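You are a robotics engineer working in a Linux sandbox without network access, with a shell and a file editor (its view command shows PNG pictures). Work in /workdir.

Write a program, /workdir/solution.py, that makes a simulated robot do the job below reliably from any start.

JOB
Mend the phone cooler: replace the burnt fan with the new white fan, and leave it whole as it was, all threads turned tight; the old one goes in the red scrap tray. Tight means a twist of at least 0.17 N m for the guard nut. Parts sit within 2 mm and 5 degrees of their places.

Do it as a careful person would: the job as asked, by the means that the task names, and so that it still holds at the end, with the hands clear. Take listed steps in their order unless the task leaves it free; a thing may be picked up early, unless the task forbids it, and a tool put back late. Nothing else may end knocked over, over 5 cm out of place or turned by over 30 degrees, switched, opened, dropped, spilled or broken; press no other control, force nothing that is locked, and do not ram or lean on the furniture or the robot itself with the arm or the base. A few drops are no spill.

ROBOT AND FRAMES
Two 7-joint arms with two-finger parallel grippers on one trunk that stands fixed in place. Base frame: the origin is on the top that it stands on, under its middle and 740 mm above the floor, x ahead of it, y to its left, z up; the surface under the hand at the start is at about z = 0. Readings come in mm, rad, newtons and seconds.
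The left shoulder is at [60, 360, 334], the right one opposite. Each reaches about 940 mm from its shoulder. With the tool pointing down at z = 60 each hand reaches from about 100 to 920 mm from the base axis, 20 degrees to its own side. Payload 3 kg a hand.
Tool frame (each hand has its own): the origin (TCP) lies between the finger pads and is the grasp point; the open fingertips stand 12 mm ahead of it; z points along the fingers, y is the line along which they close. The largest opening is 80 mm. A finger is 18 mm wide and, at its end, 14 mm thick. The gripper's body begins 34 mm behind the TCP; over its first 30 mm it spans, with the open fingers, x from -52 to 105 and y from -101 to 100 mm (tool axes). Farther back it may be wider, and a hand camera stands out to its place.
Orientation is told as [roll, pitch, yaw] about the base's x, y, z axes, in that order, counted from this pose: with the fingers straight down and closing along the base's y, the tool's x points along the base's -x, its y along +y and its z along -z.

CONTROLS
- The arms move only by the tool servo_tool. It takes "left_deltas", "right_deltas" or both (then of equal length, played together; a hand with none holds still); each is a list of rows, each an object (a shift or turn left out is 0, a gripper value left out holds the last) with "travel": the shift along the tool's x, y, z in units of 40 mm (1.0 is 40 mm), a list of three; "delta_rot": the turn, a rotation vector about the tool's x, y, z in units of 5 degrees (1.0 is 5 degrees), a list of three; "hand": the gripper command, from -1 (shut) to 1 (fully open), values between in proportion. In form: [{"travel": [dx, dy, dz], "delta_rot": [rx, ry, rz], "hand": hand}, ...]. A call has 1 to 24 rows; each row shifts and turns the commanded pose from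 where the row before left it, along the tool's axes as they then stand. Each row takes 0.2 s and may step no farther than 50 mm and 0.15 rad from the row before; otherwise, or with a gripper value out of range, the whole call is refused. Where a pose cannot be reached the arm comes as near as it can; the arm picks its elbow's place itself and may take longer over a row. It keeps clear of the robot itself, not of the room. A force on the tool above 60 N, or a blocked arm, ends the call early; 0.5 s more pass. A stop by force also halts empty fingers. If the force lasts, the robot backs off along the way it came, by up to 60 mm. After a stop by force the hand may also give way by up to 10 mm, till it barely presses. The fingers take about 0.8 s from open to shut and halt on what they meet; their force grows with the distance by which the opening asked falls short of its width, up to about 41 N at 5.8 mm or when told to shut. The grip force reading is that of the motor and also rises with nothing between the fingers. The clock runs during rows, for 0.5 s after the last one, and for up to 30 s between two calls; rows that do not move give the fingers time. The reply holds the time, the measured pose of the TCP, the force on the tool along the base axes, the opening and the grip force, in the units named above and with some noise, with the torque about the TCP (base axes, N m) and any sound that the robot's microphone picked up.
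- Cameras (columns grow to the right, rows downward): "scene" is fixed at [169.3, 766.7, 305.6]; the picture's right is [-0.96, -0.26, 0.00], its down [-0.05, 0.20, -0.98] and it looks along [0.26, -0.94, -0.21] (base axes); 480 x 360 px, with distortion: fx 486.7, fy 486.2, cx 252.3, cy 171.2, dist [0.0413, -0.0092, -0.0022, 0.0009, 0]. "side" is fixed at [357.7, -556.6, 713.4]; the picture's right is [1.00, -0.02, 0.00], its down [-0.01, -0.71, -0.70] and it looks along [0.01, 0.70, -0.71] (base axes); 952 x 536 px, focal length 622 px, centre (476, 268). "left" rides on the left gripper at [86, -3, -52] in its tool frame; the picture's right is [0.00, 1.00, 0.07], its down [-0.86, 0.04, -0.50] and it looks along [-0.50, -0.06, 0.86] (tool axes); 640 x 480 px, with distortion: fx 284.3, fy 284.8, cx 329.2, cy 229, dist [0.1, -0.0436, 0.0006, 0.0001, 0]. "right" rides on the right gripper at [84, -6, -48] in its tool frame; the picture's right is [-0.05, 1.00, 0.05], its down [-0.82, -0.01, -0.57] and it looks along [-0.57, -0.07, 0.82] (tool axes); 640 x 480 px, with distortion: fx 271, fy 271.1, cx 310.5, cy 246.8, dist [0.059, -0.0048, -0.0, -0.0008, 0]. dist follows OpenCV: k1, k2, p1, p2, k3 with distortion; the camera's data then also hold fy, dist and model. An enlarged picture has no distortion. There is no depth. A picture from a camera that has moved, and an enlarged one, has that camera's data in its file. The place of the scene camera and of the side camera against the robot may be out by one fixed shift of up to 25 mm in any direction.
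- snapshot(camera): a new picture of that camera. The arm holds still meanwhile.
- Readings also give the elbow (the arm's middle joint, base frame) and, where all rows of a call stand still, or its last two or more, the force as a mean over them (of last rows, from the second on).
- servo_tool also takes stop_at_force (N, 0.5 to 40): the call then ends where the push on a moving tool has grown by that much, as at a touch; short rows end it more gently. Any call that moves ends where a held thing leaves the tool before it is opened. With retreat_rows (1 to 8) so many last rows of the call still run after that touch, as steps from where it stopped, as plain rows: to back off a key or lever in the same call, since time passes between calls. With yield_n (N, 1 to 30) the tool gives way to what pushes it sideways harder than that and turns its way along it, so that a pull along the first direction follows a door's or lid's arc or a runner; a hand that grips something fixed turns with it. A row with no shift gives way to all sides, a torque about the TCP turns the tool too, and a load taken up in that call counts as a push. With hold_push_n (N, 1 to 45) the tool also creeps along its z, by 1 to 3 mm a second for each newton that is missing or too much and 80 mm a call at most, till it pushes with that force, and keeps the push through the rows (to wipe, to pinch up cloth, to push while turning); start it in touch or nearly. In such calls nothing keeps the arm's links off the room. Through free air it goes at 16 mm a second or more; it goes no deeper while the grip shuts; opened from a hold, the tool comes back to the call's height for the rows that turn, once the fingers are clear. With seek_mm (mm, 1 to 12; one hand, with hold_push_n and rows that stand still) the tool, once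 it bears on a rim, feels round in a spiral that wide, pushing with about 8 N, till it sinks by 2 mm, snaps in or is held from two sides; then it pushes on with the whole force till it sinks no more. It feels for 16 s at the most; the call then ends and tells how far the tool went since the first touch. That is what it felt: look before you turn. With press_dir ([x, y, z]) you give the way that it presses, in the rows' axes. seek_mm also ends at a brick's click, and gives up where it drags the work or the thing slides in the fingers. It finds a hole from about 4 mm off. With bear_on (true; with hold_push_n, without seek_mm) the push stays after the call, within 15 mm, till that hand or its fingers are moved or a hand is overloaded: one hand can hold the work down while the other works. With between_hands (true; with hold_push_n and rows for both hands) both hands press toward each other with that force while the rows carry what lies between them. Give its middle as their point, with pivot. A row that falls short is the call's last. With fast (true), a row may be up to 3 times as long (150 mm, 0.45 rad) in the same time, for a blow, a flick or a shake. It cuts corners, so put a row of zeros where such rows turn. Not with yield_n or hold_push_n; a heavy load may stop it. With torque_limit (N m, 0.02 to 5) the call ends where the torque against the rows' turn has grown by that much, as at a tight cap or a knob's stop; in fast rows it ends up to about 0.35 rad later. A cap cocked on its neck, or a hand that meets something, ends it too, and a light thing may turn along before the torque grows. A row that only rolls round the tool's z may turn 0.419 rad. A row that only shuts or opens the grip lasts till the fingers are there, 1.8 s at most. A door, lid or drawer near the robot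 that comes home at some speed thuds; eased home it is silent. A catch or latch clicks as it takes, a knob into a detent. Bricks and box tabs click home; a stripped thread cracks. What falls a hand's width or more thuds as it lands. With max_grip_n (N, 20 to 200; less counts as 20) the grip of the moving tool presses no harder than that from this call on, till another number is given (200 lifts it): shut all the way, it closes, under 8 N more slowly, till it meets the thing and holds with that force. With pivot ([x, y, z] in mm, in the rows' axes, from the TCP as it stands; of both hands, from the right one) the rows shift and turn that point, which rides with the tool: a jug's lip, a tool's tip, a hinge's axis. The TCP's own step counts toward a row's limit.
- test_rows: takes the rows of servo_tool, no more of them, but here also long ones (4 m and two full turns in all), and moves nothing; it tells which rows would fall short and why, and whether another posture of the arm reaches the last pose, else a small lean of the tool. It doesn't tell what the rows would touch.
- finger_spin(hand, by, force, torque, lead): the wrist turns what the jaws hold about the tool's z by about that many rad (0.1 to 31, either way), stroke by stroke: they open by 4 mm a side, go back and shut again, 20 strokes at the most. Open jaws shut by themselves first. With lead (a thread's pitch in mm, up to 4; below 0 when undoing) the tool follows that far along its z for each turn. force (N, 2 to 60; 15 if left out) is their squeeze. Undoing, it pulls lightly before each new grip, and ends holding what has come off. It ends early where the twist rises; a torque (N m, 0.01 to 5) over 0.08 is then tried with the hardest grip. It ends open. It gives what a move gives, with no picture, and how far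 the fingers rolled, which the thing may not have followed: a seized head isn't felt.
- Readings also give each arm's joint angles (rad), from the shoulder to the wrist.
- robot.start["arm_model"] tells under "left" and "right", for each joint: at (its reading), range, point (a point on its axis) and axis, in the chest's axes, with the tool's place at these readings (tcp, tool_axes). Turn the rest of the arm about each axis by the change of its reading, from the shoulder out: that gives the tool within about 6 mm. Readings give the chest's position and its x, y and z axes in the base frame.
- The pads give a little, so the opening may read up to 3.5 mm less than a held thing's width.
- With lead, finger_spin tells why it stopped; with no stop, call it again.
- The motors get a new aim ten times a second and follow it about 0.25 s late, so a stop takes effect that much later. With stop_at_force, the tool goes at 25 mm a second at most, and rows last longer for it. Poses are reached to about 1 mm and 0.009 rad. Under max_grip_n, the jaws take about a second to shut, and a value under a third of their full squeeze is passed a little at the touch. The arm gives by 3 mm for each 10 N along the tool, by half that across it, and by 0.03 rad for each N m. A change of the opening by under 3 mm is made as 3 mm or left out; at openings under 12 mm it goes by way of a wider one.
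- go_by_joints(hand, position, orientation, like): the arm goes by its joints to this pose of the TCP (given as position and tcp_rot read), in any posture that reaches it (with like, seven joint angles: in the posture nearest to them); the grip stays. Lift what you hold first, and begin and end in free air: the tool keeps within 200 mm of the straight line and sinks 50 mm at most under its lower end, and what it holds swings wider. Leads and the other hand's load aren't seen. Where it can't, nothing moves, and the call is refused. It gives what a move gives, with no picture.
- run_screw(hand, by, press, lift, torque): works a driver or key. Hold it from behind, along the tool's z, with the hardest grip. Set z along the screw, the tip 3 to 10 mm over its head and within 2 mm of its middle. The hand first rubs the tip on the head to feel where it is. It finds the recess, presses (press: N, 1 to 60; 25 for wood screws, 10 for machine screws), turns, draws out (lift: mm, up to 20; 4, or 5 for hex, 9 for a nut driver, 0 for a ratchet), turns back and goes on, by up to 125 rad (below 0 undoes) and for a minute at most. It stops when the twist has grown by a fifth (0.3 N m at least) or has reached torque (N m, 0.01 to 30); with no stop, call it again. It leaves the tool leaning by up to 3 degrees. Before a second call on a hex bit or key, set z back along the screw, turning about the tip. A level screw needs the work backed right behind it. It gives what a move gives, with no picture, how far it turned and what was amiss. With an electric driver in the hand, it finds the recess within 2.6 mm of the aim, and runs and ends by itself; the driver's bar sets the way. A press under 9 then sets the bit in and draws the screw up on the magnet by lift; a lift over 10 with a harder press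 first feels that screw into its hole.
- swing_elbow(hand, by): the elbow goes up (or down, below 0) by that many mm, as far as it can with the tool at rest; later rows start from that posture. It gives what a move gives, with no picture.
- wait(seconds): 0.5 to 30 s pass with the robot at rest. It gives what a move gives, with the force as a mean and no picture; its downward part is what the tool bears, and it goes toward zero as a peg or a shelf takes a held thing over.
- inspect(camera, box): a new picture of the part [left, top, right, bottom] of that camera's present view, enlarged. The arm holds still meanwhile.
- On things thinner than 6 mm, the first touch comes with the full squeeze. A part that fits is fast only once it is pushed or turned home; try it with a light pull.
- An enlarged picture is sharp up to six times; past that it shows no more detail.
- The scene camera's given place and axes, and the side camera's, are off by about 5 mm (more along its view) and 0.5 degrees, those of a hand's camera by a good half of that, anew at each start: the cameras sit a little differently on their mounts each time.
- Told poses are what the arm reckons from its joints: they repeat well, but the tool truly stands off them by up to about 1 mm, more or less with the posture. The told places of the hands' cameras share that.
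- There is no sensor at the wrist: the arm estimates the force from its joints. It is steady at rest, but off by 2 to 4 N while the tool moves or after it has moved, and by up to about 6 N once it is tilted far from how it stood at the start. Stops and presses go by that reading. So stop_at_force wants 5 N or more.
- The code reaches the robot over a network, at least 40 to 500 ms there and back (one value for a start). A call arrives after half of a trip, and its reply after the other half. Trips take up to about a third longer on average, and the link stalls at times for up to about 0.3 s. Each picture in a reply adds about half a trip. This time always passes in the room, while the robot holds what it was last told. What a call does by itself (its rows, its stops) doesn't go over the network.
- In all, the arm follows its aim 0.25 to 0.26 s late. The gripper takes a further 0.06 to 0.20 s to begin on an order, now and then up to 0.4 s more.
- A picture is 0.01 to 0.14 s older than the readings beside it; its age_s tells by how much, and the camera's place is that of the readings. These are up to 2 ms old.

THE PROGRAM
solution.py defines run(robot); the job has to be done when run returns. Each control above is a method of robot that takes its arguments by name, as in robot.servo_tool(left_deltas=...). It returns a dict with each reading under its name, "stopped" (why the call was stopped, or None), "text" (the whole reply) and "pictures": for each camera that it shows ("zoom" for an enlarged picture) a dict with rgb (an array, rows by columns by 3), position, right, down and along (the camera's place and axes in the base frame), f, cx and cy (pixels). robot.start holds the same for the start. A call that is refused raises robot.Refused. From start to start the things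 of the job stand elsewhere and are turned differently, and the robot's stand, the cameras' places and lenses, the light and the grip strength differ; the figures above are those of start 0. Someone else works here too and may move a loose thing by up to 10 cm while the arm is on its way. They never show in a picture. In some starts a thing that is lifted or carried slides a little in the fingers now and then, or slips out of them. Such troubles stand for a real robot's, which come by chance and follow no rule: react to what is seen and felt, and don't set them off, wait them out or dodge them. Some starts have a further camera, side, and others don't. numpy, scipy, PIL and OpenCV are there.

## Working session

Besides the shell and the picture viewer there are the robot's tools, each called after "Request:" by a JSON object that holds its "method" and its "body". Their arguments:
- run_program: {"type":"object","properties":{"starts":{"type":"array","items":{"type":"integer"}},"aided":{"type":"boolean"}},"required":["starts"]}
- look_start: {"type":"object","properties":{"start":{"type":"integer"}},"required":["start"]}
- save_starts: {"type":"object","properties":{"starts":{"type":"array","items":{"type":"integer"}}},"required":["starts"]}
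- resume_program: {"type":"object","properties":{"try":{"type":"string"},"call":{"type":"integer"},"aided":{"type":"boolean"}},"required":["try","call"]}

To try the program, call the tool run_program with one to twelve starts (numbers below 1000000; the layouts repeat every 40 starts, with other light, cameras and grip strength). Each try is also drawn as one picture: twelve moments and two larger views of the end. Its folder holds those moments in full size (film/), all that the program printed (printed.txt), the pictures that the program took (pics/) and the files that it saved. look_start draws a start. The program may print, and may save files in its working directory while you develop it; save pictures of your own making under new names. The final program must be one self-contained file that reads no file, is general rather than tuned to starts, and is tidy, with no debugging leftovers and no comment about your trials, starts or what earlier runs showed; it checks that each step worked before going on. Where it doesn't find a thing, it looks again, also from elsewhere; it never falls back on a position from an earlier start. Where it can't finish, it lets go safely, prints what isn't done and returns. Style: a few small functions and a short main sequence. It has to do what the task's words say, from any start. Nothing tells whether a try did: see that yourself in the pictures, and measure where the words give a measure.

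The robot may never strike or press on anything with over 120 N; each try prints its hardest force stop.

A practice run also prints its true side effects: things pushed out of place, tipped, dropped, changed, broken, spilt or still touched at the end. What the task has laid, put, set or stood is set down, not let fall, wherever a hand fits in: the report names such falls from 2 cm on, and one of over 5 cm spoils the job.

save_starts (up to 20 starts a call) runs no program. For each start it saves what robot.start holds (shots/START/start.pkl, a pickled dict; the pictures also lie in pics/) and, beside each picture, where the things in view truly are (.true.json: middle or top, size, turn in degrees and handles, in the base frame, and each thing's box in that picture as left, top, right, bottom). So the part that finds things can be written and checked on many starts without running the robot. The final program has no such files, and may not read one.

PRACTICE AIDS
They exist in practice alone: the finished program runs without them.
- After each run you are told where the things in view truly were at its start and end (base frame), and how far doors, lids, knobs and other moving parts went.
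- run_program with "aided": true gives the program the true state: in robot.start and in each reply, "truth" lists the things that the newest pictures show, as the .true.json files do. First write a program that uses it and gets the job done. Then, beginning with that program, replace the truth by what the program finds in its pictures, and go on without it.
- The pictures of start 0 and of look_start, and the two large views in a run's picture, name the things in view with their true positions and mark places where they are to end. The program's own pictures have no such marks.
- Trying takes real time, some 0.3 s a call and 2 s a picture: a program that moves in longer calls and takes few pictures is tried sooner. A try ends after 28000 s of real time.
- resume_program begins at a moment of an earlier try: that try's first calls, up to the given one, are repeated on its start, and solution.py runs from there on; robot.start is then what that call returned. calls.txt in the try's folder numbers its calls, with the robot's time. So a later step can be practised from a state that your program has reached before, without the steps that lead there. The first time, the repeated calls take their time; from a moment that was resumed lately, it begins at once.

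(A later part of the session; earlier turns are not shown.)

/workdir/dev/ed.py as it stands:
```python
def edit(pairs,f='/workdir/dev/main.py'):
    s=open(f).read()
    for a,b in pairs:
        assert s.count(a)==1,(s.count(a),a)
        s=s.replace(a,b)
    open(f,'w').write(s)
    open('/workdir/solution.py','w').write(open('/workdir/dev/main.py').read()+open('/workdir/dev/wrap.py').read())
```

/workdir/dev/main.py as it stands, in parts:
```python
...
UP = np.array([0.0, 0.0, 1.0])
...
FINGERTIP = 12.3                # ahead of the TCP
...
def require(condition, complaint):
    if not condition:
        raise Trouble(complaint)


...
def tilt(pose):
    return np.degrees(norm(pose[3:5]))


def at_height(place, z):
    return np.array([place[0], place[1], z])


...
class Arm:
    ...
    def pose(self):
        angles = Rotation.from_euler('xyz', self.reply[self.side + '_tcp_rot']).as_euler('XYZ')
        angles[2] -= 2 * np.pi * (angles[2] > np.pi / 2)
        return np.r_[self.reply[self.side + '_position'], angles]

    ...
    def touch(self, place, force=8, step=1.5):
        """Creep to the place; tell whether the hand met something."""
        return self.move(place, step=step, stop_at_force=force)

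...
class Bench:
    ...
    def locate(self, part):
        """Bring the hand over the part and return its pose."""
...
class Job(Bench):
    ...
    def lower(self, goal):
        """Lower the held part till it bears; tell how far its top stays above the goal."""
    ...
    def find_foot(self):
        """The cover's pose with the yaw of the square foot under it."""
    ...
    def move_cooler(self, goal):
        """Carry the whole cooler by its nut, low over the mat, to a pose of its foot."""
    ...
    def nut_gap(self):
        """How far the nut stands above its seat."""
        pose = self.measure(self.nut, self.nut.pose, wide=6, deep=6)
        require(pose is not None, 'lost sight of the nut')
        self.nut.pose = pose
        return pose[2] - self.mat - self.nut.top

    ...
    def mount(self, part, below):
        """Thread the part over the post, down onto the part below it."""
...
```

```bash
cd /workdir && grep -n "" runs/024_start4/log.txt | sed 's/{.stop_at_force.: \([0-9]*\)}/F\1/' | cut -c1-170 | sed -n 38,62p; echo; sed -n '/STEP remove_cover/,$p' runs/024_start9/log.txt | sed 's/{.stop_at_force.: \([0-9]*\)}/F\1/' | cut -c1-170 | awk 'NR<46 || NR>60'
```

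```text
38:  [26] cover [336.3  -3.   39.6] [ 0.2 -0.5  0. ] sc 0.32 rel [ -0.8   0.2 -18.3] err [-0.7 -0.  -1.4] tt1
39:    t163.8 [337.2  -3.3  56. ] yaw -180 off [-0.3 -0.2  0.2] F[0.1, 2.5, -1.1] Tz 0.04 op 20.8   
40:  [27] nut [337.3  -3.5  52.4] [0.1 0.2 0. ] sc 0.56 rel [-0.4 -0.4 -4.1] err [-0.7 -0.5 -0.6] tt0
41:  [28] cover [337.1  -3.1  39.4] [0.1 0.2 0. ] sc 0.32 rel [ -0.5  -0.6 -19.7] err [ 0.1 -0.1 -0.6] tt0
42:    t178.5 [337.4  -2.8  56.4] yaw -180 off [-0.1  0.3  0.3] F[2.0, 0.4, 0.7] Tz 0.15 op 20.8   
43:  [29] nut [337.8  -3.4  52.6] [0.2 0.2 0. ] sc 0.55 rel [ 0.1 -0.4 -4. ] err [-0.2 -0.4 -0.4] tt0
44:  [30] cover [337.8  -2.9  38.9] [0.  0.8 0. ] sc 0.32 rel [ -0.    0.  -20.4] err [-0.2 -0.9 -1.1] tt0
45:    t192.7 [337.4  -2.8  56. ] yaw -180 off [-0.1  0.2 -0.3] F[0.2, 0.7, 0.5] Tz 0.06 op 20.8   
46:  [31] nut [337.6  -3.5  53.3] [0.3 0.3 0. ] sc 0.53 rel [-0.4 -0.2 -2.9] err [-0.4 -0.5 -0.7] tt0
47:  [32] cover [337.2  -2.9  39.5] [0.5 0.6 0. ] sc 0.31 rel [ -0.3   0.1 -19.4] err [-0.8 -0.9 -0.5] tt0
48:    t207.2 [337.2  -3.4  57.7] yaw -180 off [-0.3 -0.3  0.8] F[1.0, -0.2, -0.3] Tz 0.1 op 20.7   
49:  [33] nut [337.4  -3.2  53.7] [0.2 0.2 0. ] sc 0.55 rel [-0.4 -0.  -4.2] err [-0.6 -0.2 -0.3] tt0
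50:  [34] cover [337.3  -2.3  39.3] [-0.1  0.6  0. ] sc 0.33 rel [ -0.3   0.2 -21.5] err [-0.7 -0.3 -0.7] tt0
51:    t221.4 [337.1  -3.4  57. ] yaw -180 off [-0.4 -0.3 -0.3] F[-0.7, -0.3, 0.2] Tz 0.27 op 20.8   
52:  [35] nut [336.3  -3.5  53.9] [ 0.3 -0.3  0. ] sc 0.54 rel [-0.8 -0.3 -3.5] err [-0.7 -0.5 -1.1] tt0
53:  [36] cover [336.9  -3.3  36.6] [0.2 0.5 0. ] sc 0.36 rel [ -0.1  -0.1 -24.3] err [-0.1 -0.3 -0.4] tt0
54:  [37] nut [ 282.9 -113.8   60.5] [ 0.1 -0.2  0. ] sc 0.55 rel [-0.6 -0.4 -3.5] err [-1.1 -0.8 -0.5] tt0
55:    t241.6 [ 285.1 -113.4   16.9] yaw 0 off [0.5 0.2 6.3] F[0.1, 1.2, 0.4] Tz 0.36 op 20.8 F8 row 3 FORCE 
56:  -> True mat 2.0 u 0.926 shift [ 0.6 -1.4 -1.4] tray [327.4 194.3   0. ] {'shroudf': ([337.0, -3.0, 19.0], -83.0, 0), 'guardf': ([337.0, -3.0, 33.0], -84.0, 0), 'foot
57:STEP remove_cover t 245.6
58:  [38] cover [336.8  -3.2  36.6] [0.2 0.3 0. ] sc 0.60 rel [ -0.8   0.1 -51. ] err [-0.2 -0.2 -0.4] tt0
59:    t256.6 [337.   -3.4  33.2] yaw 0 off [ 0.2 -0.2  0.1] F[0.1, -0.8, -0.6] Tz 0.31 op 52.6   
60:  [39] cover [254.9  84.2  78. ] [0.1 0.4 0. ] sc 0.52 rel [ 0.1 -0.5  3.4] err [-0.1 -0.8 -1. ] tt0
61:    t269.3 [253.9  84.7  27.6] yaw 0 off [0.  0.2 0.4] F[-0.1, 1.3, 0.4] Tz 0.19 op 52.6 F8 row 24 FORCE 
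62:  [40] burnt fan [336.6  -3.2  26.2] [0.  0.3 0. ] sc 0.48 rel [ -1.2  -0.  -60.5] err [-0.4 -0.2 -0.8] tt0

STEP remove_cover t 231.3
  [42] cover [295.4   8.1  48. ] [ 0.  -0.3  0. ] sc 0.61 rel [ -0.4  -0.9 -45.6] err [-0.6  0.1 -1. ] tt0
    t241.8 [295.5   8.   42. ] yaw -0 off [ 0.1 -0.1 -0.4] F[0.9, 1.6, -0.1] Tz 0.01 op 60.8   
  [43] cover [ 231.4 -105.9   95. ] [-0. -0.  0.] sc 0.55 rel [-0.6  0.6  6.3] err [-0.6  0.1 -1. ] tt0
    t254.9 [ 232.4 -106.7   35.5] yaw -0 off [-0.2 -0.1  6.2] F[0.6, 1.8, -0.6] Tz -0.09 op 60.8 F8 row 5 FORCE 
  [44] burnt fan [295.2   8.2  36. ] [-0.2 -0.3  0. ] sc 0.49 rel [ -0.7  -0.4 -58.4] err [ 0.2  0.2 -1. ] tt0
  -> True mat 9.1 u 1.047 shift [-1.9 -1.  -0.9] tray [340. 257.   0.] {'sinkh': ([295.0, 8.0, 24.0], -90.0, 0), 'shroudf': ([233.0, -107.0, 22.0], -90.0, 0), 'guardf': (
STEP scrap_fan t 260.5
  [46] burnt fan [294.9   8.2  36.3] [-0.1 -0.2  0. ] sc 0.49 rel [ -0.3  -0.  -57.9] err [-0.1  0.2 -0.7] tt0
    t277.4 [294.6   8.5  41.9] yaw -0 off [-0.2  0.3 -0.1] F[1.3, 0.5, 0.3] Tz 0.02 op 48.1   
  [48] burnt fan [341.8 257.5  72.4] [-0.  -0.2  0. ] sc 0.53 rel [ 0.3  0.  -5.7] err [-0.2  0.5 -0.6] tt0
    t293.3 [341.1 257.3  28.5] yaw -0 off [0.4 0.3 6.2] F[0.0, 0.7, 0.5] Tz -0.01 op 47.1 F8 row 3 FORCE 
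  [49] burnt fan [341.4 257.7  22.5] [ 0.  -0.5  0. ] sc 0.57 rel [  0.7   0.3 -71.5] err [ 0.4  0.7 -0.5] tt0
  -> True mat 9.1 u 1.047 shift [-1.9 -1.  -0.9] tray [341. 257.   0.] {'sinkh': ([295.0, 8.0, 24.0], -91.0, 0), 'shroudf': ([233.0, -107.0, 22.0], -90.0, 0), 'guardf': (
STEP fit_fan t 297.5
  [50] heat sink [294.3   8.1  26.9] [0. 0. 0.] sc 0.40 rel [ -2.   -1.4 -67.2] err [-0.7  0.1 -1.1] tt0
  [52] white fan [ 298.2 -237.1   18.4] [-0.2 -0.4  0. ] sc 0.60 rel [  -2.3 -297.  -312.1] err [ 1.2 -0.1 -0.6] tt0
  [53] white fan [ 296.4 -236.4   19.3] [ 0.1 -0.1  0. ] sc 0.60 rel [  3.3 -12.  -75.3] err [-0.6  0.6  0.3] tt0
  [54] white fan [ 296.4 -236.8   18.9] [ 0.1 -0.2  0. ] sc 0.60 rel [  0.9   0.1 -75.6] err [-0.6  0.2 -0.1] tt0
    t325.4 [ 296.1 -236.8   25.2] yaw -0 off [-0.2 -0.   0.5] F[1.3, -0.6, -0.4] Tz -0.06 op 47.2   
  [55] heat sink [294.5   8.3  26.9] [0. 0. 0.] sc 0.32 rel [-39.2   1.  -50.4] err [-0.5  0.3 -1.1] tt0
  [56] white fan [295.6   8.9  71.4] [ 0.1 -0.1  0. ] sc 0.47 rel [ 0.4  0.1 -6.1] err [-0.4  0.9 -0.6] tt0
    t339.4 [294.7   7.8  43. ] yaw -0 off [ 0.1 -0.6  6.5] F[0.5, 2.4, 1.2] Tz -0.02 op 47.2 F8 row 20 FORCE 
  [57] white fan [295.1   8.2  36.6] [ 0.  -0.5  0. ] sc 0.42 rel [  0.    0.2 -57.4] err [ 0.1  0.2 -0.4] tt0
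    t349.2 [295.4   7.9  49.5] yaw -0 off [ 0.3 -0.3 12.6] F[1.0, 1.8, 3.0] Tz 0.04 op 35.2 F22 row 13 FORCE 
  [58] white fan [295.5   7.8  36.7] [ 0.  -0.4  0. ] sc 0.43 rel [  0.1   0.1 -56.6] err [ 0.5 -0.2 -0.3] tt0
  -> True mat 9.1 u 1.047 shift [-1.9 -1.  -0.9] tray [341. 257.   0.] {'sinkh': ([295.0, 7.0, 24.0], -91.0, 0), 'shroudf': ([233.0, -107.0, 22.0], -90.0, 0), 'guardf': (
STEP fit_cover t 351.0
  [59] cover [ 232.4 -106.4   41.8] [-0.1 -0.2  0. ] sc 0.60 rel [  0.5   0.3 -52.3] err [-0.6  0.6 -1.2] tt0
    t361.2 [ 232.9 -106.2   36.6] yaw -0 off [0.4 0.2 0.3] F[1.6, 0.9, -0.5] Tz -0.02 op 60.8   
  [60] white fan [295.4   7.9  36.3] [0.4 0.  0. ] sc 0.37 rel [-40.3   0.2 -52.4] err [ 0.4 -0.1 -0.7] tt0
  [61] cover [295.5   8.8  94.8] [ 0.1 -0.1  0. ] sc 0.51 rel [-0.4  0.1  5.5] err [-0.5  0.8 -0.2] tt0
    t376.5 [295.5   8.5  42.8] yaw -0 off [-0.4  0.2  6.4] F[0.9, 0.5, 0.5] Tz -0.07 op 60.8 F8 row 2 FORCE 
  [62] cover [295.1   8.4  48.2] [ 0.1 -0.1  0. ] sc 0.61 rel [ -0.9  -0.1 -46.3] err [ 0.1  0.4 -0.8] tt0
    t385.9 [295.6   7.6  60.6] yaw -0 off [ 0.5 -0.8 12.1] F[-0.4, -0.1, -0.3] Tz 0.07 op 46.8 F22 row 12 FORCE 
  [63] cover [295.6   8.4  48.3] [-0.  -0.1  0. ] sc 0.61 rel [  0.   -0.3 -45.7] err [-0.4  0.4 -0.7] tt0
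  -> True mat 9.1 u 1.047 shift [-1.9 -1.  -0.9] tray [341. 257.   0.] {'sinkh': ([295.0, 7.0, 24.0], -91.0, 0), 'shroudf': ([296.0, 8.0, 28.0], -90.0, 0), 'guardf': ([29
STEP fit_nut t 387.7
  [64] nut [ 312.7 -118.1   22.4] [-0.2 -0.5  0. ] sc 0.63 rel [ -0.3   0.4 -71.5] err [-0.3  0.9 -0.6] tt0
    t397.1 [ 312.  -118.1   24.6] yaw -0 off [-0.5  0.  -0.3] F[0.6, 1.8, -0.9] Tz 0.02 op 24.1   
  [65] cover [295.7   8.5  48.1] [-0.1 -0.   0. ] sc 0.55 rel [-39.7   0.6 -29.6] err [-0.3  0.5 -0.9] tt0
  [66] nut [296.2   8.8  75.3] [-0.  -0.1  0. ] sc 0.57 rel [ 0.   0.2 -2.4] err [-0.8  0.8 -0.7] tt0
    t407.4 [295.5   8.7  69. ] yaw -0 off [-0.1  0.3 12.2] F[-0.2, 1.8, 0.6] Tz 0.02 op 24.1 F8 row 7 FORCE 
  -> True mat 9.1 u 1.047 shift [-1.9 -1.  -0.9] tray [341. 257.   0.] {'sinkh': ([296.0, 8.0, 24.0], -91.0, 0), 'shroudf': ([296.0, 9.0, 28.0], -90.0, 0), 'guardf': ([29
STEP tighten_nut t 410.1
    t505.3 [295.7   8.8  65.5] yaw -0 off [ 0.1 -0.   0.2] F[1.0, 0.6, 0.1] Tz 0.0 op 24.1   
  [75] nut [295.3   9.1  62.2] [-0.2 -0.2  0. ] sc 0.57 rel [-0.3  0.1 -3.2] err [-0.7  0.1 -0.8] tt0
    t517.1 [295.7   9.1  64.2] yaw -0 off [ 0.2  0.3 -0.6] F[0.5, 1.6, -1.3] Tz 0.03 op 24.1   
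  [76] nut [295.3   9.   61.7] [-0.1 -0.3  0. ] sc 0.57 rel [-0.5  0.3 -2.9] err [-0.7  0.  -0.3] tt0
    t529.0 [295.8   8.7  64.5] yaw 0 off [ 0.2 -0.1  0.2] F[0.7, 1.7, -1.3] Tz -0.02 op 24.1   
  [77] nut [295.5   9.2  61.4] [ 0.  -0.1  0. ] sc 0.58 rel [-0.3  0.1 -2.6] err [-0.5  0.2 -0.6] tt0
    t540.9 [295.8   9.1  64. ] yaw -0 off [0.2 0.3 0. ] F[2.1, 0.4, -0.6] Tz 0.07 op 24.1   
  [78] nut [295.3   9.1  60.9] [-0.1 -0.1  0. ] sc 0.56 rel [-0.2  0.2 -3.5] err [-0.7  0.1 -0.1] tt0
    t552.5 [295.3   8.9  63.2] yaw -0 off [-0.2  0.1 -0.2] F[1.2, 1.2, -0.3] Tz -0.13 op 24.1   
    t553.5 [295.4   8.9  63.2] yaw -5 off [-0.1  0.1 -0.2] F[1.5, 1.6, -0.5] Tz -0.03 op 24.1 {'torque_limit': 0.22} row 2 the torque grew by the amount asked 
  [79] nut [295.4   8.9  60.6] [ 0.2 -0.2  0. ] sc 0.56 rel [-0.  -0.1 -2.5] err [-0.6 -0.1 -0.4] tt0
    t560.0 [295.4   8.9  63.1] yaw 0 off [-0.1  0.1 -0.1] F[-0.2, 1.2, -0.7] Tz 0.07 op 23.7   
    t564.7 [295.4   9.   63. ] yaw -26 off [-0.1  0.2 -0.2] F[0.3, 1.2, -0.7] Tz -0.04 op 23.7 {'torque_limit': 0.3} row 11 the torque grew by the amount asked 
  [80] nut [295.2   9.1  60.7] [ 0.  -0.2  0. ] sc 0.57 rel [-0.3  0.4 -2.1] err [-0.8  0.1 -0.3] tt0
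    t571.6 [295.7   9.2  63.6] yaw 0 off [0.2 0.4 0.4] F[-0.6, 1.4, -0.8] Tz 0.11 op 24.1   
    t572.6 [295.6   9.1  63.5] yaw -1 off [0.1 0.3 0.2] F[1.0, 2.5, -1.2] Tz 0.11 op 24.1 {'torque_limit': 0.3} row 3 the torque grew by the amount asked 
  [81] nut [295.1   9.3  60.8] [ 0. -0.  0.] sc 0.58 rel [-0.5  0.1 -2.6] err [-0.9  0.3 -0.2] tt0
  -> True mat 9.1 u 1.047 shift [-1.9 -1.  -0.9] tray [341. 257.   0.] {'sinkh': ([296.0, 9.0, 24.0], -92.0, 0), 'shroudf': ([296.0, 9.0, 28.0], -92.0, 0), 'guardf': ([29
STEP return_cooler t 575.3
  [82] cover [295.5   9.6  47.8] [-0.1 -0.1  0. ] sc 0.58 rel [ -0.    0.3 -46.4] err [-0.5  0.6 -0.2] tt0
  [83] foot [295.5   9.6  47.8] [-0.1 -0.1 86.7] sc 0.14 rel [ -0.    0.3 -46.4] 
  [84] nut [295.3   9.2  61. ] [ 0.1 -0.5  0. ] sc 0.61 rel [ -0.2  -0.1 -33.2] err [-0.7  0.2 -0. ] tt0
    t586.6 [294.7   9.2  63.4] yaw -0 off [-0.5 -0.  -0.1] F[0.8, 2.0, -1.1] Tz -0.01 op 23.9   
  [85] nut [284.2 131.1  74.9] [-0.2 -0.2  0. ] sc 0.56 rel [ 0.7 -0.1 -3. ] err [-0.8  0.1 -0.1] tt0
    t594.9 [282.1 131.1  63.5] yaw -9 off [-0.3 -0.3  5.6] F[-0.9, 0.8, -0.6] Tz -0.08 op 23.9 F8 row 9 FORCE 
  [86] cover [282.8 131.6  48. ] [ 0.  -0.2  0. ] sc 0.60 rel [  0.7   0.2 -45.9] err [-0.2  0.6 -0. ] tt0
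  [87] foot [282.8 131.6  48. ] [ 0.  -0.2 81.7] sc 0.11 rel [  0.7   0.2 -45.9] 
  -> True mat 9.1 u 1.047 shift [-1.9 -1.  -0.9] tray [341. 257.   0.] {'sinkh': ([283.0, 131.0, 24.0], -101.0, 0), 'shroudf': ([283.0, 131.0, 28.0], -101.0, 0), 'guardf'
```

```bash
cd /workdir && cat > lg <<'E'
#!/bin/bash
# lg run from-pattern nlines
sed -n "/$2/,\$p" runs/$1/log.txt | sed 's/{.stop_at_force.: \([0-9]*\)}/F\1/; s/ F\[[^]]*\] Tz [^ ]*//; s/  */ /g; s/\.0,/,/g' | cut -c1-${4:-150} | head -$3
E
chmod +x lg; ./lg 024_start4 "STEP fit_fan" 40; ./lg 024_start12 "STEP fit_nut" 8;  ./lg 024_start9 "STEP tighten" 22 | grep nut; ./lg 024_start9 "STEP undo" 62 | grep -v " t[0-9]" | cut -c1-60 | tail -22
```

```text
STEP fit_fan t 314.6
 [46] heat sink [336.4 -2.9 17.7] [0. 0. 0.] sc 0.42 rel [ -1.9 0.3 -68.9] err [-0.6 0.1 -1.3] tt0
 [48] white fan [ 356. -172.1 8.8] [ 0. -0.1 0. ] sc 0.57 rel [ 55.7 -231.2 -320.8] err [ 1. 0.9 -2.2] tt0
 [49] white fan [ 354.8 -173. 10.8] [0.4 0. 0. ] sc 0.59 rel [ 5.1 -11.2 -75.7] err [-0.2 0. -0.2] tt0
 [50] white fan [ 354.6 -172.8 10.8] [0.3 0.1 0. ] sc 0.58 rel [ -0.2 -0.5 -75.8] err [-0.4 0.2 -0.2] tt0
 t345.7 [ 354.8 -173.5 17.2] yaw 0 off [ 0.2 -0.5 -0.1] op 42.1 
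 [51] heat sink [336.5 -3.2 17.7] [0. 0. 0.] sc 0.44 rel [-39.7 0.1 -45.9] err [-0.5 -0.2 -1.3] tt0
 [52] white fan [338.1 -3.6 57.6] [0. 0.1 0. ] sc 0.43 rel [ 0.8 -0.6 -6.7] err [ 0.1 -0.6 -0.4] tt0
 t360.3 [337. -3.4 33. ] yaw 0 off [ 0.7 -0.9 6.2] op 42.1 F8 row 18 FORCE 
 [53] white fan [337. -2.5 26.5] [-0. -0.1 0. ] sc 0.42 rel [ 0.7 0.2 -59.9] err [-0. -0.5 -0.5] tt0
 t371.8 [337.7 -3.7 39.3] yaw 0 off [ 0.7 -1.2 12.5] op 29.1 F22 row 14 FORCE 
 [54] white fan [337.2 -3.1 26.7] [ 0.2 -0.1 0. ] sc 0.40 rel [ 0. 0. -60.2] err [-0.8 -0.1 -0.3] tt0
 -> True mat 2.0 u 0.926 shift [ 0.6 -1.4 -1.4] tray [329.8 197.5 0. ] {'shroudf': ([254, 85, 14.0], -83, 0), 'guardf': ([254, 85, 28.0], -84, 0), 'fo
STEP fit_cover t 373.9
 [55] cover [253.6 84.3 31.1] [0.3 0.2 0. ] sc 0.59 rel [ -0.1 -0.6 -55.4] err [-0.4 -0.7 -0.9] tt0
 t385.8 [254.2 84.4 28.1] yaw 0 off [0.5 0.1 0.3] op 52.5 
 [56] white fan [337.3 -3.4 26.5] [ 0. -0. 0.] sc 0.44 rel [-40.1 -0.3 -48. ] err [-0.7 -0.4 -0.5] tt0
 [57] cover [336.9 -3. 77.9] [0.1 0.3 0. ] sc 0.52 rel [-0.7 -0.4 3.3] err [-0.1 -1. -0.1] tt0
 t401.6 [338.2 -2.5 33.6] yaw 0 off [0.1 0.3 6.6] op 52.5 F8 row 23 FORCE 
 [58] cover [337.8 -2.8 36.7] [0.2 0.2 0. ] sc 0.60 rel [ 0.1 -0.6 -49.2] err [-0.2 -0.8 -0.3] tt0
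 t412.8 [338.4 -3.3 49. ] yaw 0 off [ 0.6 -0.5 12. ] op 39.5 F22 row 13 FORCE 
 [59] cover [337.1 -2.7 36.7] [0.2 0.2 0. ] sc 0.60 rel [ -0.5 -0. -50.1] err [-0.9 -0.7 -0.3] tt0
 -> True mat 2.0 u 0.926 shift [ 0.6 -1.4 -1.4] tray [329.8 197.5 0. ] {'shroudf': ([338, -2, 19.0], -83, 0), 'guardf': ([338, -2, 33.0], -83, 0), 'fo
STEP fit_nut t 415.0
 [60] nut [ 284.2 -113.6 14.1] [ 0.3 -0.3 0. ] sc 0.62 rel [ -1. -0.3 -72.7] err [-0.8 -0.6 0.1] tt0
 t426.3 [ 284.1 -114. 17.7] yaw 0 off [-0.1 -0.4 -0.1] op 20.7 
 [61] cover [337.1 -2.9 36.9] [0.1 0.2 0. ] sc 0.61 rel [-39.2 0.1 -27.3] err [-0.9 -0.9 -0.1] tt0
 [62] nut [336.9 -3.4 60.5] [0.2 0.5 0. ] sc 0.54 rel [-0.2 -0.6 -3.7] err [-1.1 -0.4 0.5] tt0
 t438.4 [337. -2.7 58. ] yaw 0 off [-0.5 -0.3 12.9] op 20.7 F8 row 7 FORCE 
 TROUBLE the nut does not go over the post
 t439.4 [337.1 -2.7 58. ] yaw 0 off [-0.3 -0.2 -0. ] op 20.7 
 [63] nut [ 371.6 -104.2 60. ] [0.2 0.6 0. ] sc 0.55 rel [-0.4 -0.3 -3.8] err [-1.4 -0.2 -0. ] tt0
 t447.0 [ 372.4 -103.7 57.8] yaw 0 off [ 0. 0. 41.] op 20.7 F8 row 5 FORCE 
 [64] nut [ 372.5 -104.2 53.8] [0.5 0.4 0. ] sc 0.61 rel [ 0.1 -0.9 -32.9] err [-0.5 -0.2 -0.2] tt0
 t461.1 [ 372.8 -104.1 57.9] yaw 0 off [0.2 0.1 0.4] op 20.7 
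 [65] cover [333.4 -6.2 30.2] [ 2.8 -9.3 0. ] sc 0.10 rel [-44.1 -3. -34.3] err [-44.6 -3.2 -12.8] tt0
 TROUBLE the cooler has moved
 t466.9 [377.5 -3.2 64.5] yaw 0 off [ 0.3 -0.2 0.2] op 20.7 
 [66] nut [ 287.9 -216.1 60.4] [0.3 0.2 0. ] sc 0.56 rel [-0.3 -0.6 -4.1] err [-1.1 -1.1 0.4] tt0
 t475.0 [ 289.2 -215.7 58.1] yaw 0 off [ 0.9 -0.3 41. ] op 20.7 F8 row 7 FORCE 
STEP fit_nut t 417.9
 [57] nut [319.5 -89.5 24.8] [ 0.4 -0. 0. ] sc 0.64 rel [ -0.4 0.6 -72.8] err [-0.5 0.5 1.8] tt0
 t429.4 [319.4 -89.4 28.8] yaw 0 off [-0.1 0.1 0.7] op 22.1 
 [58] cover [341.9 32.4 49.1] [0.2 0.1 0. ] sc 0.56 rel [-39.7 0.2 -29.2] err [-0.1 0.4 1.1] tt0
 [59] nut [342.5 32.7 74.2] [0.2 0.1 0. ] sc 0.57 rel [ 0.1 0.5 -4.2] err [-0.5 -0.3 2.2] tt0
 t442.1 [341.5 31.8 70.5] yaw 0 off [-0.5 0.2 11.3] op 21.8 F8 row 7 FORCE 
 -> True mat 13.0 u 0.982 shift [-1.7 1.9 4.8] tray [361.5 240.8 0. ] {'sinkh': ([342, 32, 25.0], -90, 0), 'shroudf': ([342, 32, 28.0], -87, 0), 'guar
STEP tighten_nut t 444.8
STEP tighten_nut t 410.1
 [67] nut [295.6 8.9 66.7] [0.2 0. 0. ] sc 0.65 rel [ 0. 0.6 -27.5] err [-0.4 0.9 -0.3] tt0
 [68] nut [294.4 9.6 65.8] [-0.2 -0.2 0. ] sc 0.57 rel [-1.4 0.7 -3.2] err [-0.6 0.6 -0.2] tt0
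 [69] nut [295.3 9. 65.3] [-0.2 -0.2 0. ] sc 0.57 rel [-0.3 0.3 -3.3] err [-0.7 1. -0.7] tt0
 [70] nut [295. 8.9 64.7] [-0.2 -0.4 0. ] sc 0.56 rel [-0.3 0.5 -2.7] err [-0. -0.1 -0.3] tt0
 [71] nut [295.6 8.7 64.3] [-0. -0.3 0. ] sc 0.56 rel [ 0.1 -0.5 -2.9] err [-0.4 0.7 -0.7] tt0
 [72] nut [295.3 9. 63.7] [-0.1 -0.2 0. ] sc 0.57 rel [-0.5 -0.1 -3.4] err [-0.7 -0. -0.3] tt0
 [73] nut [295.3 8.9 63.2] [-0.4 -0.3 0. ] sc 0.56 rel [ 0. 0.6 -3. ] err [-0.7 0.9 -0.8] tt0
 [74] nut [295.1 8.9 62.7] [ 0.1 -0.1 0. ] sc 0.58 rel [-0.1 0.3 -2.8] err [-0.9 -0.1 -0.3] tt0
 [75] nut [295.3 9.1 62.2] [-0.2 -0.2 0. ] sc 0.57 rel [-0.3 0.1 -3.2] err [-0.7 0.1 -0.8] tt0
 [76] nut [295.3 9. 61.7] [-0.1 -0.3 0. ] sc 0.57 rel [-0.5 0.3 -2.9] err [-0.7 0. -0.3] tt0
 [77] nut [295.5 9.2 61.4] [ 0. -0.1 0. ] sc 0.58 rel [-0.3 0.1 -2.6] err [-0.5 0.2 -0.6] tt0
 -> True mat 9.1 u 1.047 shift [-1.9 -1. -0.9] tray [340. 25
STEP remove_cover t 231.3
 [42] cover [295.4 8.1 48. ] [ 0. -0.3 0. ] sc 0.61 rel [ -0
 [43] cover [ 231.4 -105.9 95. ] [-0. -0. 0.] sc 0.55 rel [-
 [44] burnt fan [295.2 8.2 36. ] [-0.2 -0.3 0. ] sc 0.49 rel
 -> True mat 9.1 u 1.047 shift [-1.9 -1. -0.9] tray [340. 25
STEP scrap_fan t 260.5
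 [46] burnt fan [294.9 8.2 36.3] [-0.1 -0.2 0. ] sc 0.49 rel
 [48] burnt fan [341.8 257.5 72.4] [-0. -0.2 0. ] sc 0.53 re
 [49] burnt fan [341.4 257.7 22.5] [ 0. -0.5 0. ] sc 0.57 re
 -> True mat 9.1 u 1.047 shift [-1.9 -1. -0.9] tray [341. 25
STEP fit_fan t 297.5
 [50] heat sink [294.3 8.1 26.9] [0. 0. 0.] sc 0.40 rel [ -2
 [52] white fan [ 298.2 -237.1 18.4] [-0.2 -0.4 0. ] sc 0.60
 [53] white fan [ 296.4 -236.4 19.3] [ 0.1 -0.1 0. ] sc 0.60
 [54] white fan [ 296.4 -236.8 18.9] [ 0.1 -0.2 0. ] sc 0.60
 [55] heat sink [294.5 8.3 26.9] [0. 0. 0.] sc 0.32 rel [-39
 [56] white fan [295.6 8.9 71.4] [ 0.1 -0.1 0. ] sc 0.47 rel
 [57] white fan [295.1 8.2 36.6] [ 0. -0.5 0. ] sc 0.42 rel 
 [58] white fan [295.5 7.8 36.7] [ 0. -0.4 0. ] sc 0.43 rel 
 -> True mat 9.1 u 1.047 shift [-1.9 -1. -0.9] tray [341. 25
STEP fit_cover t 351.0
```

```bash
cd /workdir && cat > dev/e2.py <<'E'
from ed import edit
edit([
("GOOD_FIT = 0.3","GOOD_FIT = 0.24"),
('''        self.nut.pose = self.cover.pose + [0, 0, self.nut.height, 0, 0, 0]
        top = self.locate(self.nut)[:3] + FINGERTIP * UP
''','''
    def feel_height(self):
        """Touch the nut to correct the heights that the camera gives, and measure the nest."""
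        self.nut.pose = self.cover.pose + [0, 0, self.nut.height, 0, 0, 0]
        top = self.locate(self.nut)[:3] + FINGERTIP * UP
'''),
("from four views and one touch.","from four views of the cover."),
('''            self.move_cooler(seat)
        self.mat = self.cover.pose[2] - self.cover.top
''','''            self.move_cooler(seat)
            self.feel_height()
            self.find_foot()
        self.mat = self.cover.pose[2] - self.cover.top
'''),
('''            self.move_cooler(self.home)
''','''            self.move_cooler(self.home + [0, 0, self.mat, 0, 0, 0])
'''),
("            self.home = self.foot.pose\n","            self.home = self.foot.pose - [0, 0, self.mat, 0, 0, 0]\n"),
('''             ('stand it in''','''             ('find the nest', job.feel_height),
             ('stand it in'''),
("self.nut_gap() > 4.5","self.nut_gap() > 5"),
("grip + 3.5 * UP","grip + 3.2 * UP"),
('''        short = self.lower(at_height(post, self.mat + part.top))
        require(short < self.nut.top - part.top + part.height - 5,
                f'the {part.name} does not go over the post')
''','''        short = self.lower(at_height(post, self.mat + part.top))
        require(part is self.nut or short < self.nut.top - part.top,
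                f'the {part.name} does not go over the post')
'''),
('''        self.mount(self.nut, self.cover)
''','''        self.mount(self.nut, self.cover)
        lie = self.locate(self.nut) - self.locate(self.cover)
        require(norm(lie[:2]) < 1.5 and tilt(lie) < 4, 'the nut is not square on the post')
'''),
])
E
python dev/e2.py
```

```text
(no output)
```

Request:
{"method": "run_program", "body": {"starts": [4,0,1,2,6,13], "aided": true}}

```text
start 4: the program ran to its end; ended at 696 s after 481 calls; force stops 0; side effects: none; picture: runs/025_start4/film.png
truly, at the start (base frame, mm): white fan middle [356.0, -173.0, 7.0], turned 151.0 degrees; fan shroud middle [338.0, -3.0, 19.0], turned -84.0 degrees; fan guard middle [338.0, -3.0, 33.0], turned -84.0 degrees; guard nut middle [338.0, -3.0, 43.0], turned -174.0 degrees; burnt fan middle [338.0, -3.0, 23.0], turned -84.0 degrees; red scrap tray top [331.0, 196.0, 7.0], turned 96.0 degrees; phone cooler leaflet middle [541.0, 80.0, 124.0], turned -79.0 degrees; parts bin middle [592.0, -391.0, 59.0], turned -65.0 degrees; red scrap tray middle [331.0, 196.0, 16.0], turned 96.0 degrees
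truly, at the end (base frame, mm): heat sink middle [338.0, -3.0, 15.0], turned -85.0 degrees; white fan middle [338.0, -3.0, 23.0], turned 149.0 degrees; fan shroud middle [338.0, -3.0, 19.0], turned -85.0 degrees; fan guard middle [338.0, -3.0, 33.0], turned -86.0 degrees; guard nut middle [338.0, -3.0, 42.0], turned -97.0 degrees; burnt fan middle [329.0, 198.0, 11.0], turned -82.0 degrees; red scrap tray top [331.0, 196.0, 7.0], turned 96.0 degrees; cooler foot middle [338.0, -3.0, 24.0], turned -86.0 degrees; repair pallet middle [311.0, -6.0, 0.0], turned -84.0 degrees; phone cooler leaflet middle [541.0, 80.0, 124.0], turned -79.0 degrees; red scrap tray middle [331.0, 196.0, 16.0], turned 96.0 degrees; parts bin middle [592.0, -391.0, 59.0], turned -65.0 degrees; parts bin middle [648.0, -588.0, 59.0], turned -77.0 degrees
The cooler is mended.

start 0: the program ran to its end; ended at 657 s after 495 calls; force stops 0; side effects: none; picture: runs/025_start0/film.png
truly, at the start (base frame, mm): heat sink middle [355.0, 72.0, 30.0], turned -135.0 degrees; white fan middle [411.0, -216.0, 16.0], turned -179.0 degrees; fan shroud middle [355.0, 72.0, 35.0], turned -135.0 degrees; fan guard middle [355.0, 72.0, 50.0], turned -135.0 degrees; guard nut middle [355.0, 72.0, 61.0], turned 134.0 degrees; burnt fan middle [355.0, 72.0, 39.0], turned -135.0 degrees; red scrap tray top [370.0, 218.0, 16.0], turned -170.0 degrees; parts bin middle [593.0, -383.0, 67.0], turned -79.0 degrees; phone cooler leaflet middle [611.0, 122.0, 133.0], turned -91.0 degrees; red scrap tray middle [370.0, 218.0, 26.0], turned -170.0 degrees; cooler foot middle [355.0, 72.0, 40.0], turned -135.0 degrees
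truly, at the end (base frame, mm): heat sink middle [355.0, 72.0, 30.0], turned -138.0 degrees; white fan middle [355.0, 72.0, 39.0], turned -138.0 degrees; fan shroud middle [355.0, 71.0, 34.0], turned -139.0 degrees; fan guard middle [355.0, 71.0, 50.0], turned -140.0 degrees; guard nut middle [355.0, 71.0, 60.0], turned -93.0 degrees; burnt fan middle [370.0, 218.0, 20.0], turned -178.0 degrees; red scrap tray top [370.0, 218.0, 16.0], turned -170.0 degrees; cooler foot middle [355.0, 71.0, 40.0], turned -139.0 degrees; repair pallet middle [327.0, 41.0, 8.0], turned -89.0 degrees; red scrap tray middle [370.0, 218.0, 26.0], turned -170.0 degrees; phone cooler leaflet middle [611.0, 122.0, 133.0], turned -91.0 degrees; parts bin middle [593.0, -383.0, 67.0], turned -79.0 degrees; parts bin middle [635.0, -573.0, 67.0], turned -89.0 degrees
The cooler is mended.

start 1: the program ran to its end; ended at 538 s after 386 calls; force stops 0; side effects: none; picture: runs/025_start1/film.png
truly, at the start (base frame, mm): heat sink middle [257.0, 40.0, 25.0], turned -95.0 degrees; white fan middle [238.0, -175.0, 16.0], turned 85.0 degrees; fan shroud middle [257.0, 40.0, 29.0], turned -95.0 degrees; fan guard middle [257.0, 40.0, 46.0], turned -95.0 degrees; guard nut middle [257.0, 40.0, 56.0], turned -95.0 degrees; burnt fan middle [257.0, 40.0, 34.0], turned -95.0 degrees; red scrap tray top [272.0, 250.0, 15.0], turned -79.0 degrees; phone cooler leaflet middle [513.0, 107.0, 131.0], turned -95.0 degrees; red scrap tray middle [272.0, 250.0, 25.0], turned -79.0 degrees; parts bin middle [443.0, -417.0, 56.0], turned -86.0 degrees; cooler foot middle [257.0, 40.0, 35.0], turned -95.0 degrees; repair pallet middle [225.0, 43.0, 8.0], turned -95.0 degrees
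truly, at the end (base frame, mm): heat sink middle [257.0, 39.0, 25.0], turned -94.0 degrees; white fan middle [185.0, -95.0, 16.0], turned 88.0 degrees; fan shroud middle [299.0, 148.0, 23.0], turned -94.0 degrees; fan guard middle [299.0, 148.0, 39.0], turned -94.0 degrees; guard nut middle [264.0, -87.0, 17.0], turned -94.0 degrees; burnt fan middle [276.0, 252.0, 20.0], turned -94.0 degrees; red scrap tray top [272.0, 250.0, 15.0], turned -79.0 degrees; cooler foot middle [257.0, 39.0, 35.0], turned -94.0 degrees; repair pallet middle [225.0, 43.0, 8.0], turned -95.0 degrees; red scrap tray middle [272.0, 250.0, 25.0], turned -79.0 degrees; phone cooler leaflet middle [513.0, 107.0, 131.0], turned -95.0 degrees; parts bin middle [460.0, -602.0, 56.0], turned -95.0 degrees; parts bin middle [443.0, -417.0, 56.0], turned -86.0 degrees
Trouble: missed the white fan
Trouble: the white fan cannot be made out
Trouble: the white fan cannot be made out
Not done: fit the white fan, refit the cover, put the nut on, tighten the nut, put the cooler back

start 2: the program ran to its end; ended at 559 s after 480 calls; force stops 0; side effects: none; picture: runs/025_start2/film.png
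truly, at the start (base frame, mm): heat sink middle [369.0, 161.0, 22.0], turned -85.0 degrees; white fan middle [290.0, -269.0, 12.0], turned 126.0 degrees; fan shroud middle [369.0, 161.0, 26.0], turned -85.0 degrees; fan guard middle [369.0, 161.0, 42.0], turned -85.0 degrees; guard nut middle [369.0, 161.0, 54.0], turned -25.0 degrees; burnt fan middle [369.0, 161.0, 30.0], turned -85.0 degrees; red scrap tray top [419.0, 258.0, 11.0], turned 70.0 degrees; phone cooler leaflet middle [605.0, 37.0, 127.0], turned -91.0 degrees; repair pallet middle [319.0, 2.0, 4.0], turned -97.0 degrees; blue t-shirt middle [367.0, 603.0, 38.0], its own corners (two of the hem, then the upper outer ends) [[274.0, 607.0, -2.0], [380.0, 620.0, -4.0], [273.0, 489.0, 7.0], [307.0, 670.0, -4.0]], the middle of its top edge [472.0, 559.0, -1.0], 12% lying open; cooler foot middle [369.0, 161.0, 31.0], turned -85.0 degrees; red scrap tray middle [419.0, 258.0, 20.0], turned 70.0 degrees
truly, at the end (base frame, mm): heat sink middle [373.0, 124.0, 22.0], turned -95.0 degrees; white fan middle [290.0, -269.0, 12.0], turned 126.0 degrees; fan shroud middle [373.0, 124.0, 26.0], turned -96.0 degrees; fan guard middle [373.0, 124.0, 42.0], turned -96.0 degrees; guard nut middle [373.0, 125.0, 59.0], turned 146.0 degrees; burnt fan middle [373.0, 124.0, 30.0], turned -95.0 degrees; red scrap tray top [419.0, 258.0, 11.0], turned 70.0 degrees; red scrap tray middle [419.0, 258.0, 20.0], turned 70.0 degrees; cooler foot middle [373.0, 125.0, 31.0], turned -95.0 degrees; blue t-shirt middle [367.0, 603.0, 38.0], its own corners (two of the hem, then the upper outer ends) [[274.0, 607.0, -2.0], [380.0, 620.0, -4.0], [273.0, 489.0, 7.0], [307.0, 670.0, -4.0]], the middle of its top edge [472.0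, 559.0, -1.0], 12% lying open; phone cooler leaflet middle [605.0, 37.0, 127.0], turned -91.0 degrees; repair pallet middle [319.0, 2.0, 4.0], turned -97.0 degrees; parts bin middle [561.0, -452.0, 58.0], turned -93.0 degrees; parts bin middle [538.0, -649.0, 58.0], turned -97.0 degrees
Trouble: the burnt fan cannot be made out
Trouble: the burnt fan cannot be made out
Trouble: the burnt fan cannot be made out
Not done: take off the cover, scrap the burnt fan, fit the white fan, refit the cover, put the nut on, tighten the nut, put the cooler back

start 6: the program ran to its end; ended at 629 s after 443 calls; force stops 0; side effects: none; picture: runs/025_start6/film.png
truly, at the start (base frame, mm): white fan middle [347.0, -175.0, 9.0], turned 119.0 degrees; fan shroud middle [327.0, 9.0, 21.0], turned -89.0 degrees; fan guard middle [327.0, 9.0, 35.0], turned -89.0 degrees; guard nut middle [327.0, 9.0, 46.0], turned 60.0 degrees; red scrap tray top [325.0, 191.0, 9.0], turned 81.0 degrees; phone cooler leaflet middle [533.0, 2.0, 127.0], turned -88.0 degrees; red scrap tray middle [325.0, 191.0, 20.0], turned 81.0 degrees; parts bin middle [599.0, -407.0, 56.0], turned -90.0 degrees; cooler foot middle [327.0, 9.0, 26.0], turned -89.0 degrees; repair pallet middle [299.0, 9.0, 2.0], turned -89.0 degrees
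truly, at the end (base frame, mm): heat sink middle [327.0, 9.0, 17.0], turned -89.0 degrees; white fan middle [327.0, 9.0, 25.0], turned 119.0 degrees; fan shroud middle [327.0, 9.0, 21.0], turned -89.0 degrees; fan guard middle [327.0, 9.0, 35.0], turned -89.0 degrees; guard nut middle [327.0, 10.0, 44.0], turned -46.0 degrees; burnt fan middle [326.0, 188.0, 13.0], turned -89.0 degrees; red scrap tray top [325.0, 191.0, 9.0], turned 81.0 degrees; cooler foot middle [327.0, 10.0, 26.0], turned -88.0 degrees; repair pallet middle [299.0, 9.0, 2.0], turned -89.0 degrees; phone cooler leaflet middle [533.0, 2.0, 127.0], turned -88.0 degrees; red scrap tray middle [325.0, 191.0, 20.0], turned 81.0 degrees; parts bin middle [609.0, -604.0, 56.0], turned -89.0 degrees; parts bin middle [599.0, -407.0, 56.0], turned -90.0 degrees
The cooler is mended.

start 13: the program ran to its end; ended at 393 s after 285 calls; force stops 0; side effects: none; picture: runs/025_start13/film.png
truly, at the start (base frame, mm): white fan middle [275.0, -242.0, 8.0], turned 160.0 degrees; fan shroud middle [277.0, -29.0, 21.0], turned -93.0 degrees; fan guard middle [277.0, -29.0, 37.0], turned -93.0 degrees; guard nut middle [277.0, -29.0, 47.0], turned -104.0 degrees; burnt fan middle [277.0, -29.0, 25.0], turned -93.0 degrees; red scrap tray top [305.0, 178.0, 7.0], turned 179.0 degrees; phone cooler leaflet middle [495.0, -93.0, 124.0], turned -87.0 degrees; parts bin middle [499.0, -486.0, 57.0], turned -81.0 degrees; red scrap tray middle [305.0, 178.0, 16.0], turned 179.0 degrees; cooler foot middle [277.0, -29.0, 26.0], turned -93.0 degrees; repair pallet middle [247.0, -28.0, 0.0], turned -93.0 degrees
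truly, at the end (base frame, mm): heat sink middle [277.0, -30.0, 17.0], turned -92.0 degrees; white fan middle [275.0, -242.0, 8.0], turned 160.0 degrees; fan shroud middle [220.0, 78.0, 15.0], turned -96.0 degrees; fan guard middle [219.0, 78.0, 30.0], turned -95.0 degrees; guard nut middle [253.0, -153.0, 9.0], turned 75.0 degrees; burnt fan middle [305.0, 178.0, 12.0], turned -91.0 degrees; red scrap tray top [305.0, 177.0, 7.0], turned 179.0 degrees; cooler foot middle [277.0, -30.0, 26.0], turned -92.0 degrees; red scrap tray middle [305.0, 177.0, 16.0], turned 179.0 degrees; repair pallet middle [247.0, -28.0, 0.0], turned -93.0 degrees; phone cooler leaflet middle [495.0, -93.0, 124.0], turned -87.0 degrees; parts bin middle [499.0, -486.0, 57.0], turned -81.0 degrees; parts bin middle [479.0, -681.0, 57.0], turned -88.0 degrees
Trouble: missed the white fan
Trouble: missed the white fan
Trouble: missed the white fan
Not done: fit the white fan, refit the cover, put the nut on, tighten the nut, put the cooler back
```

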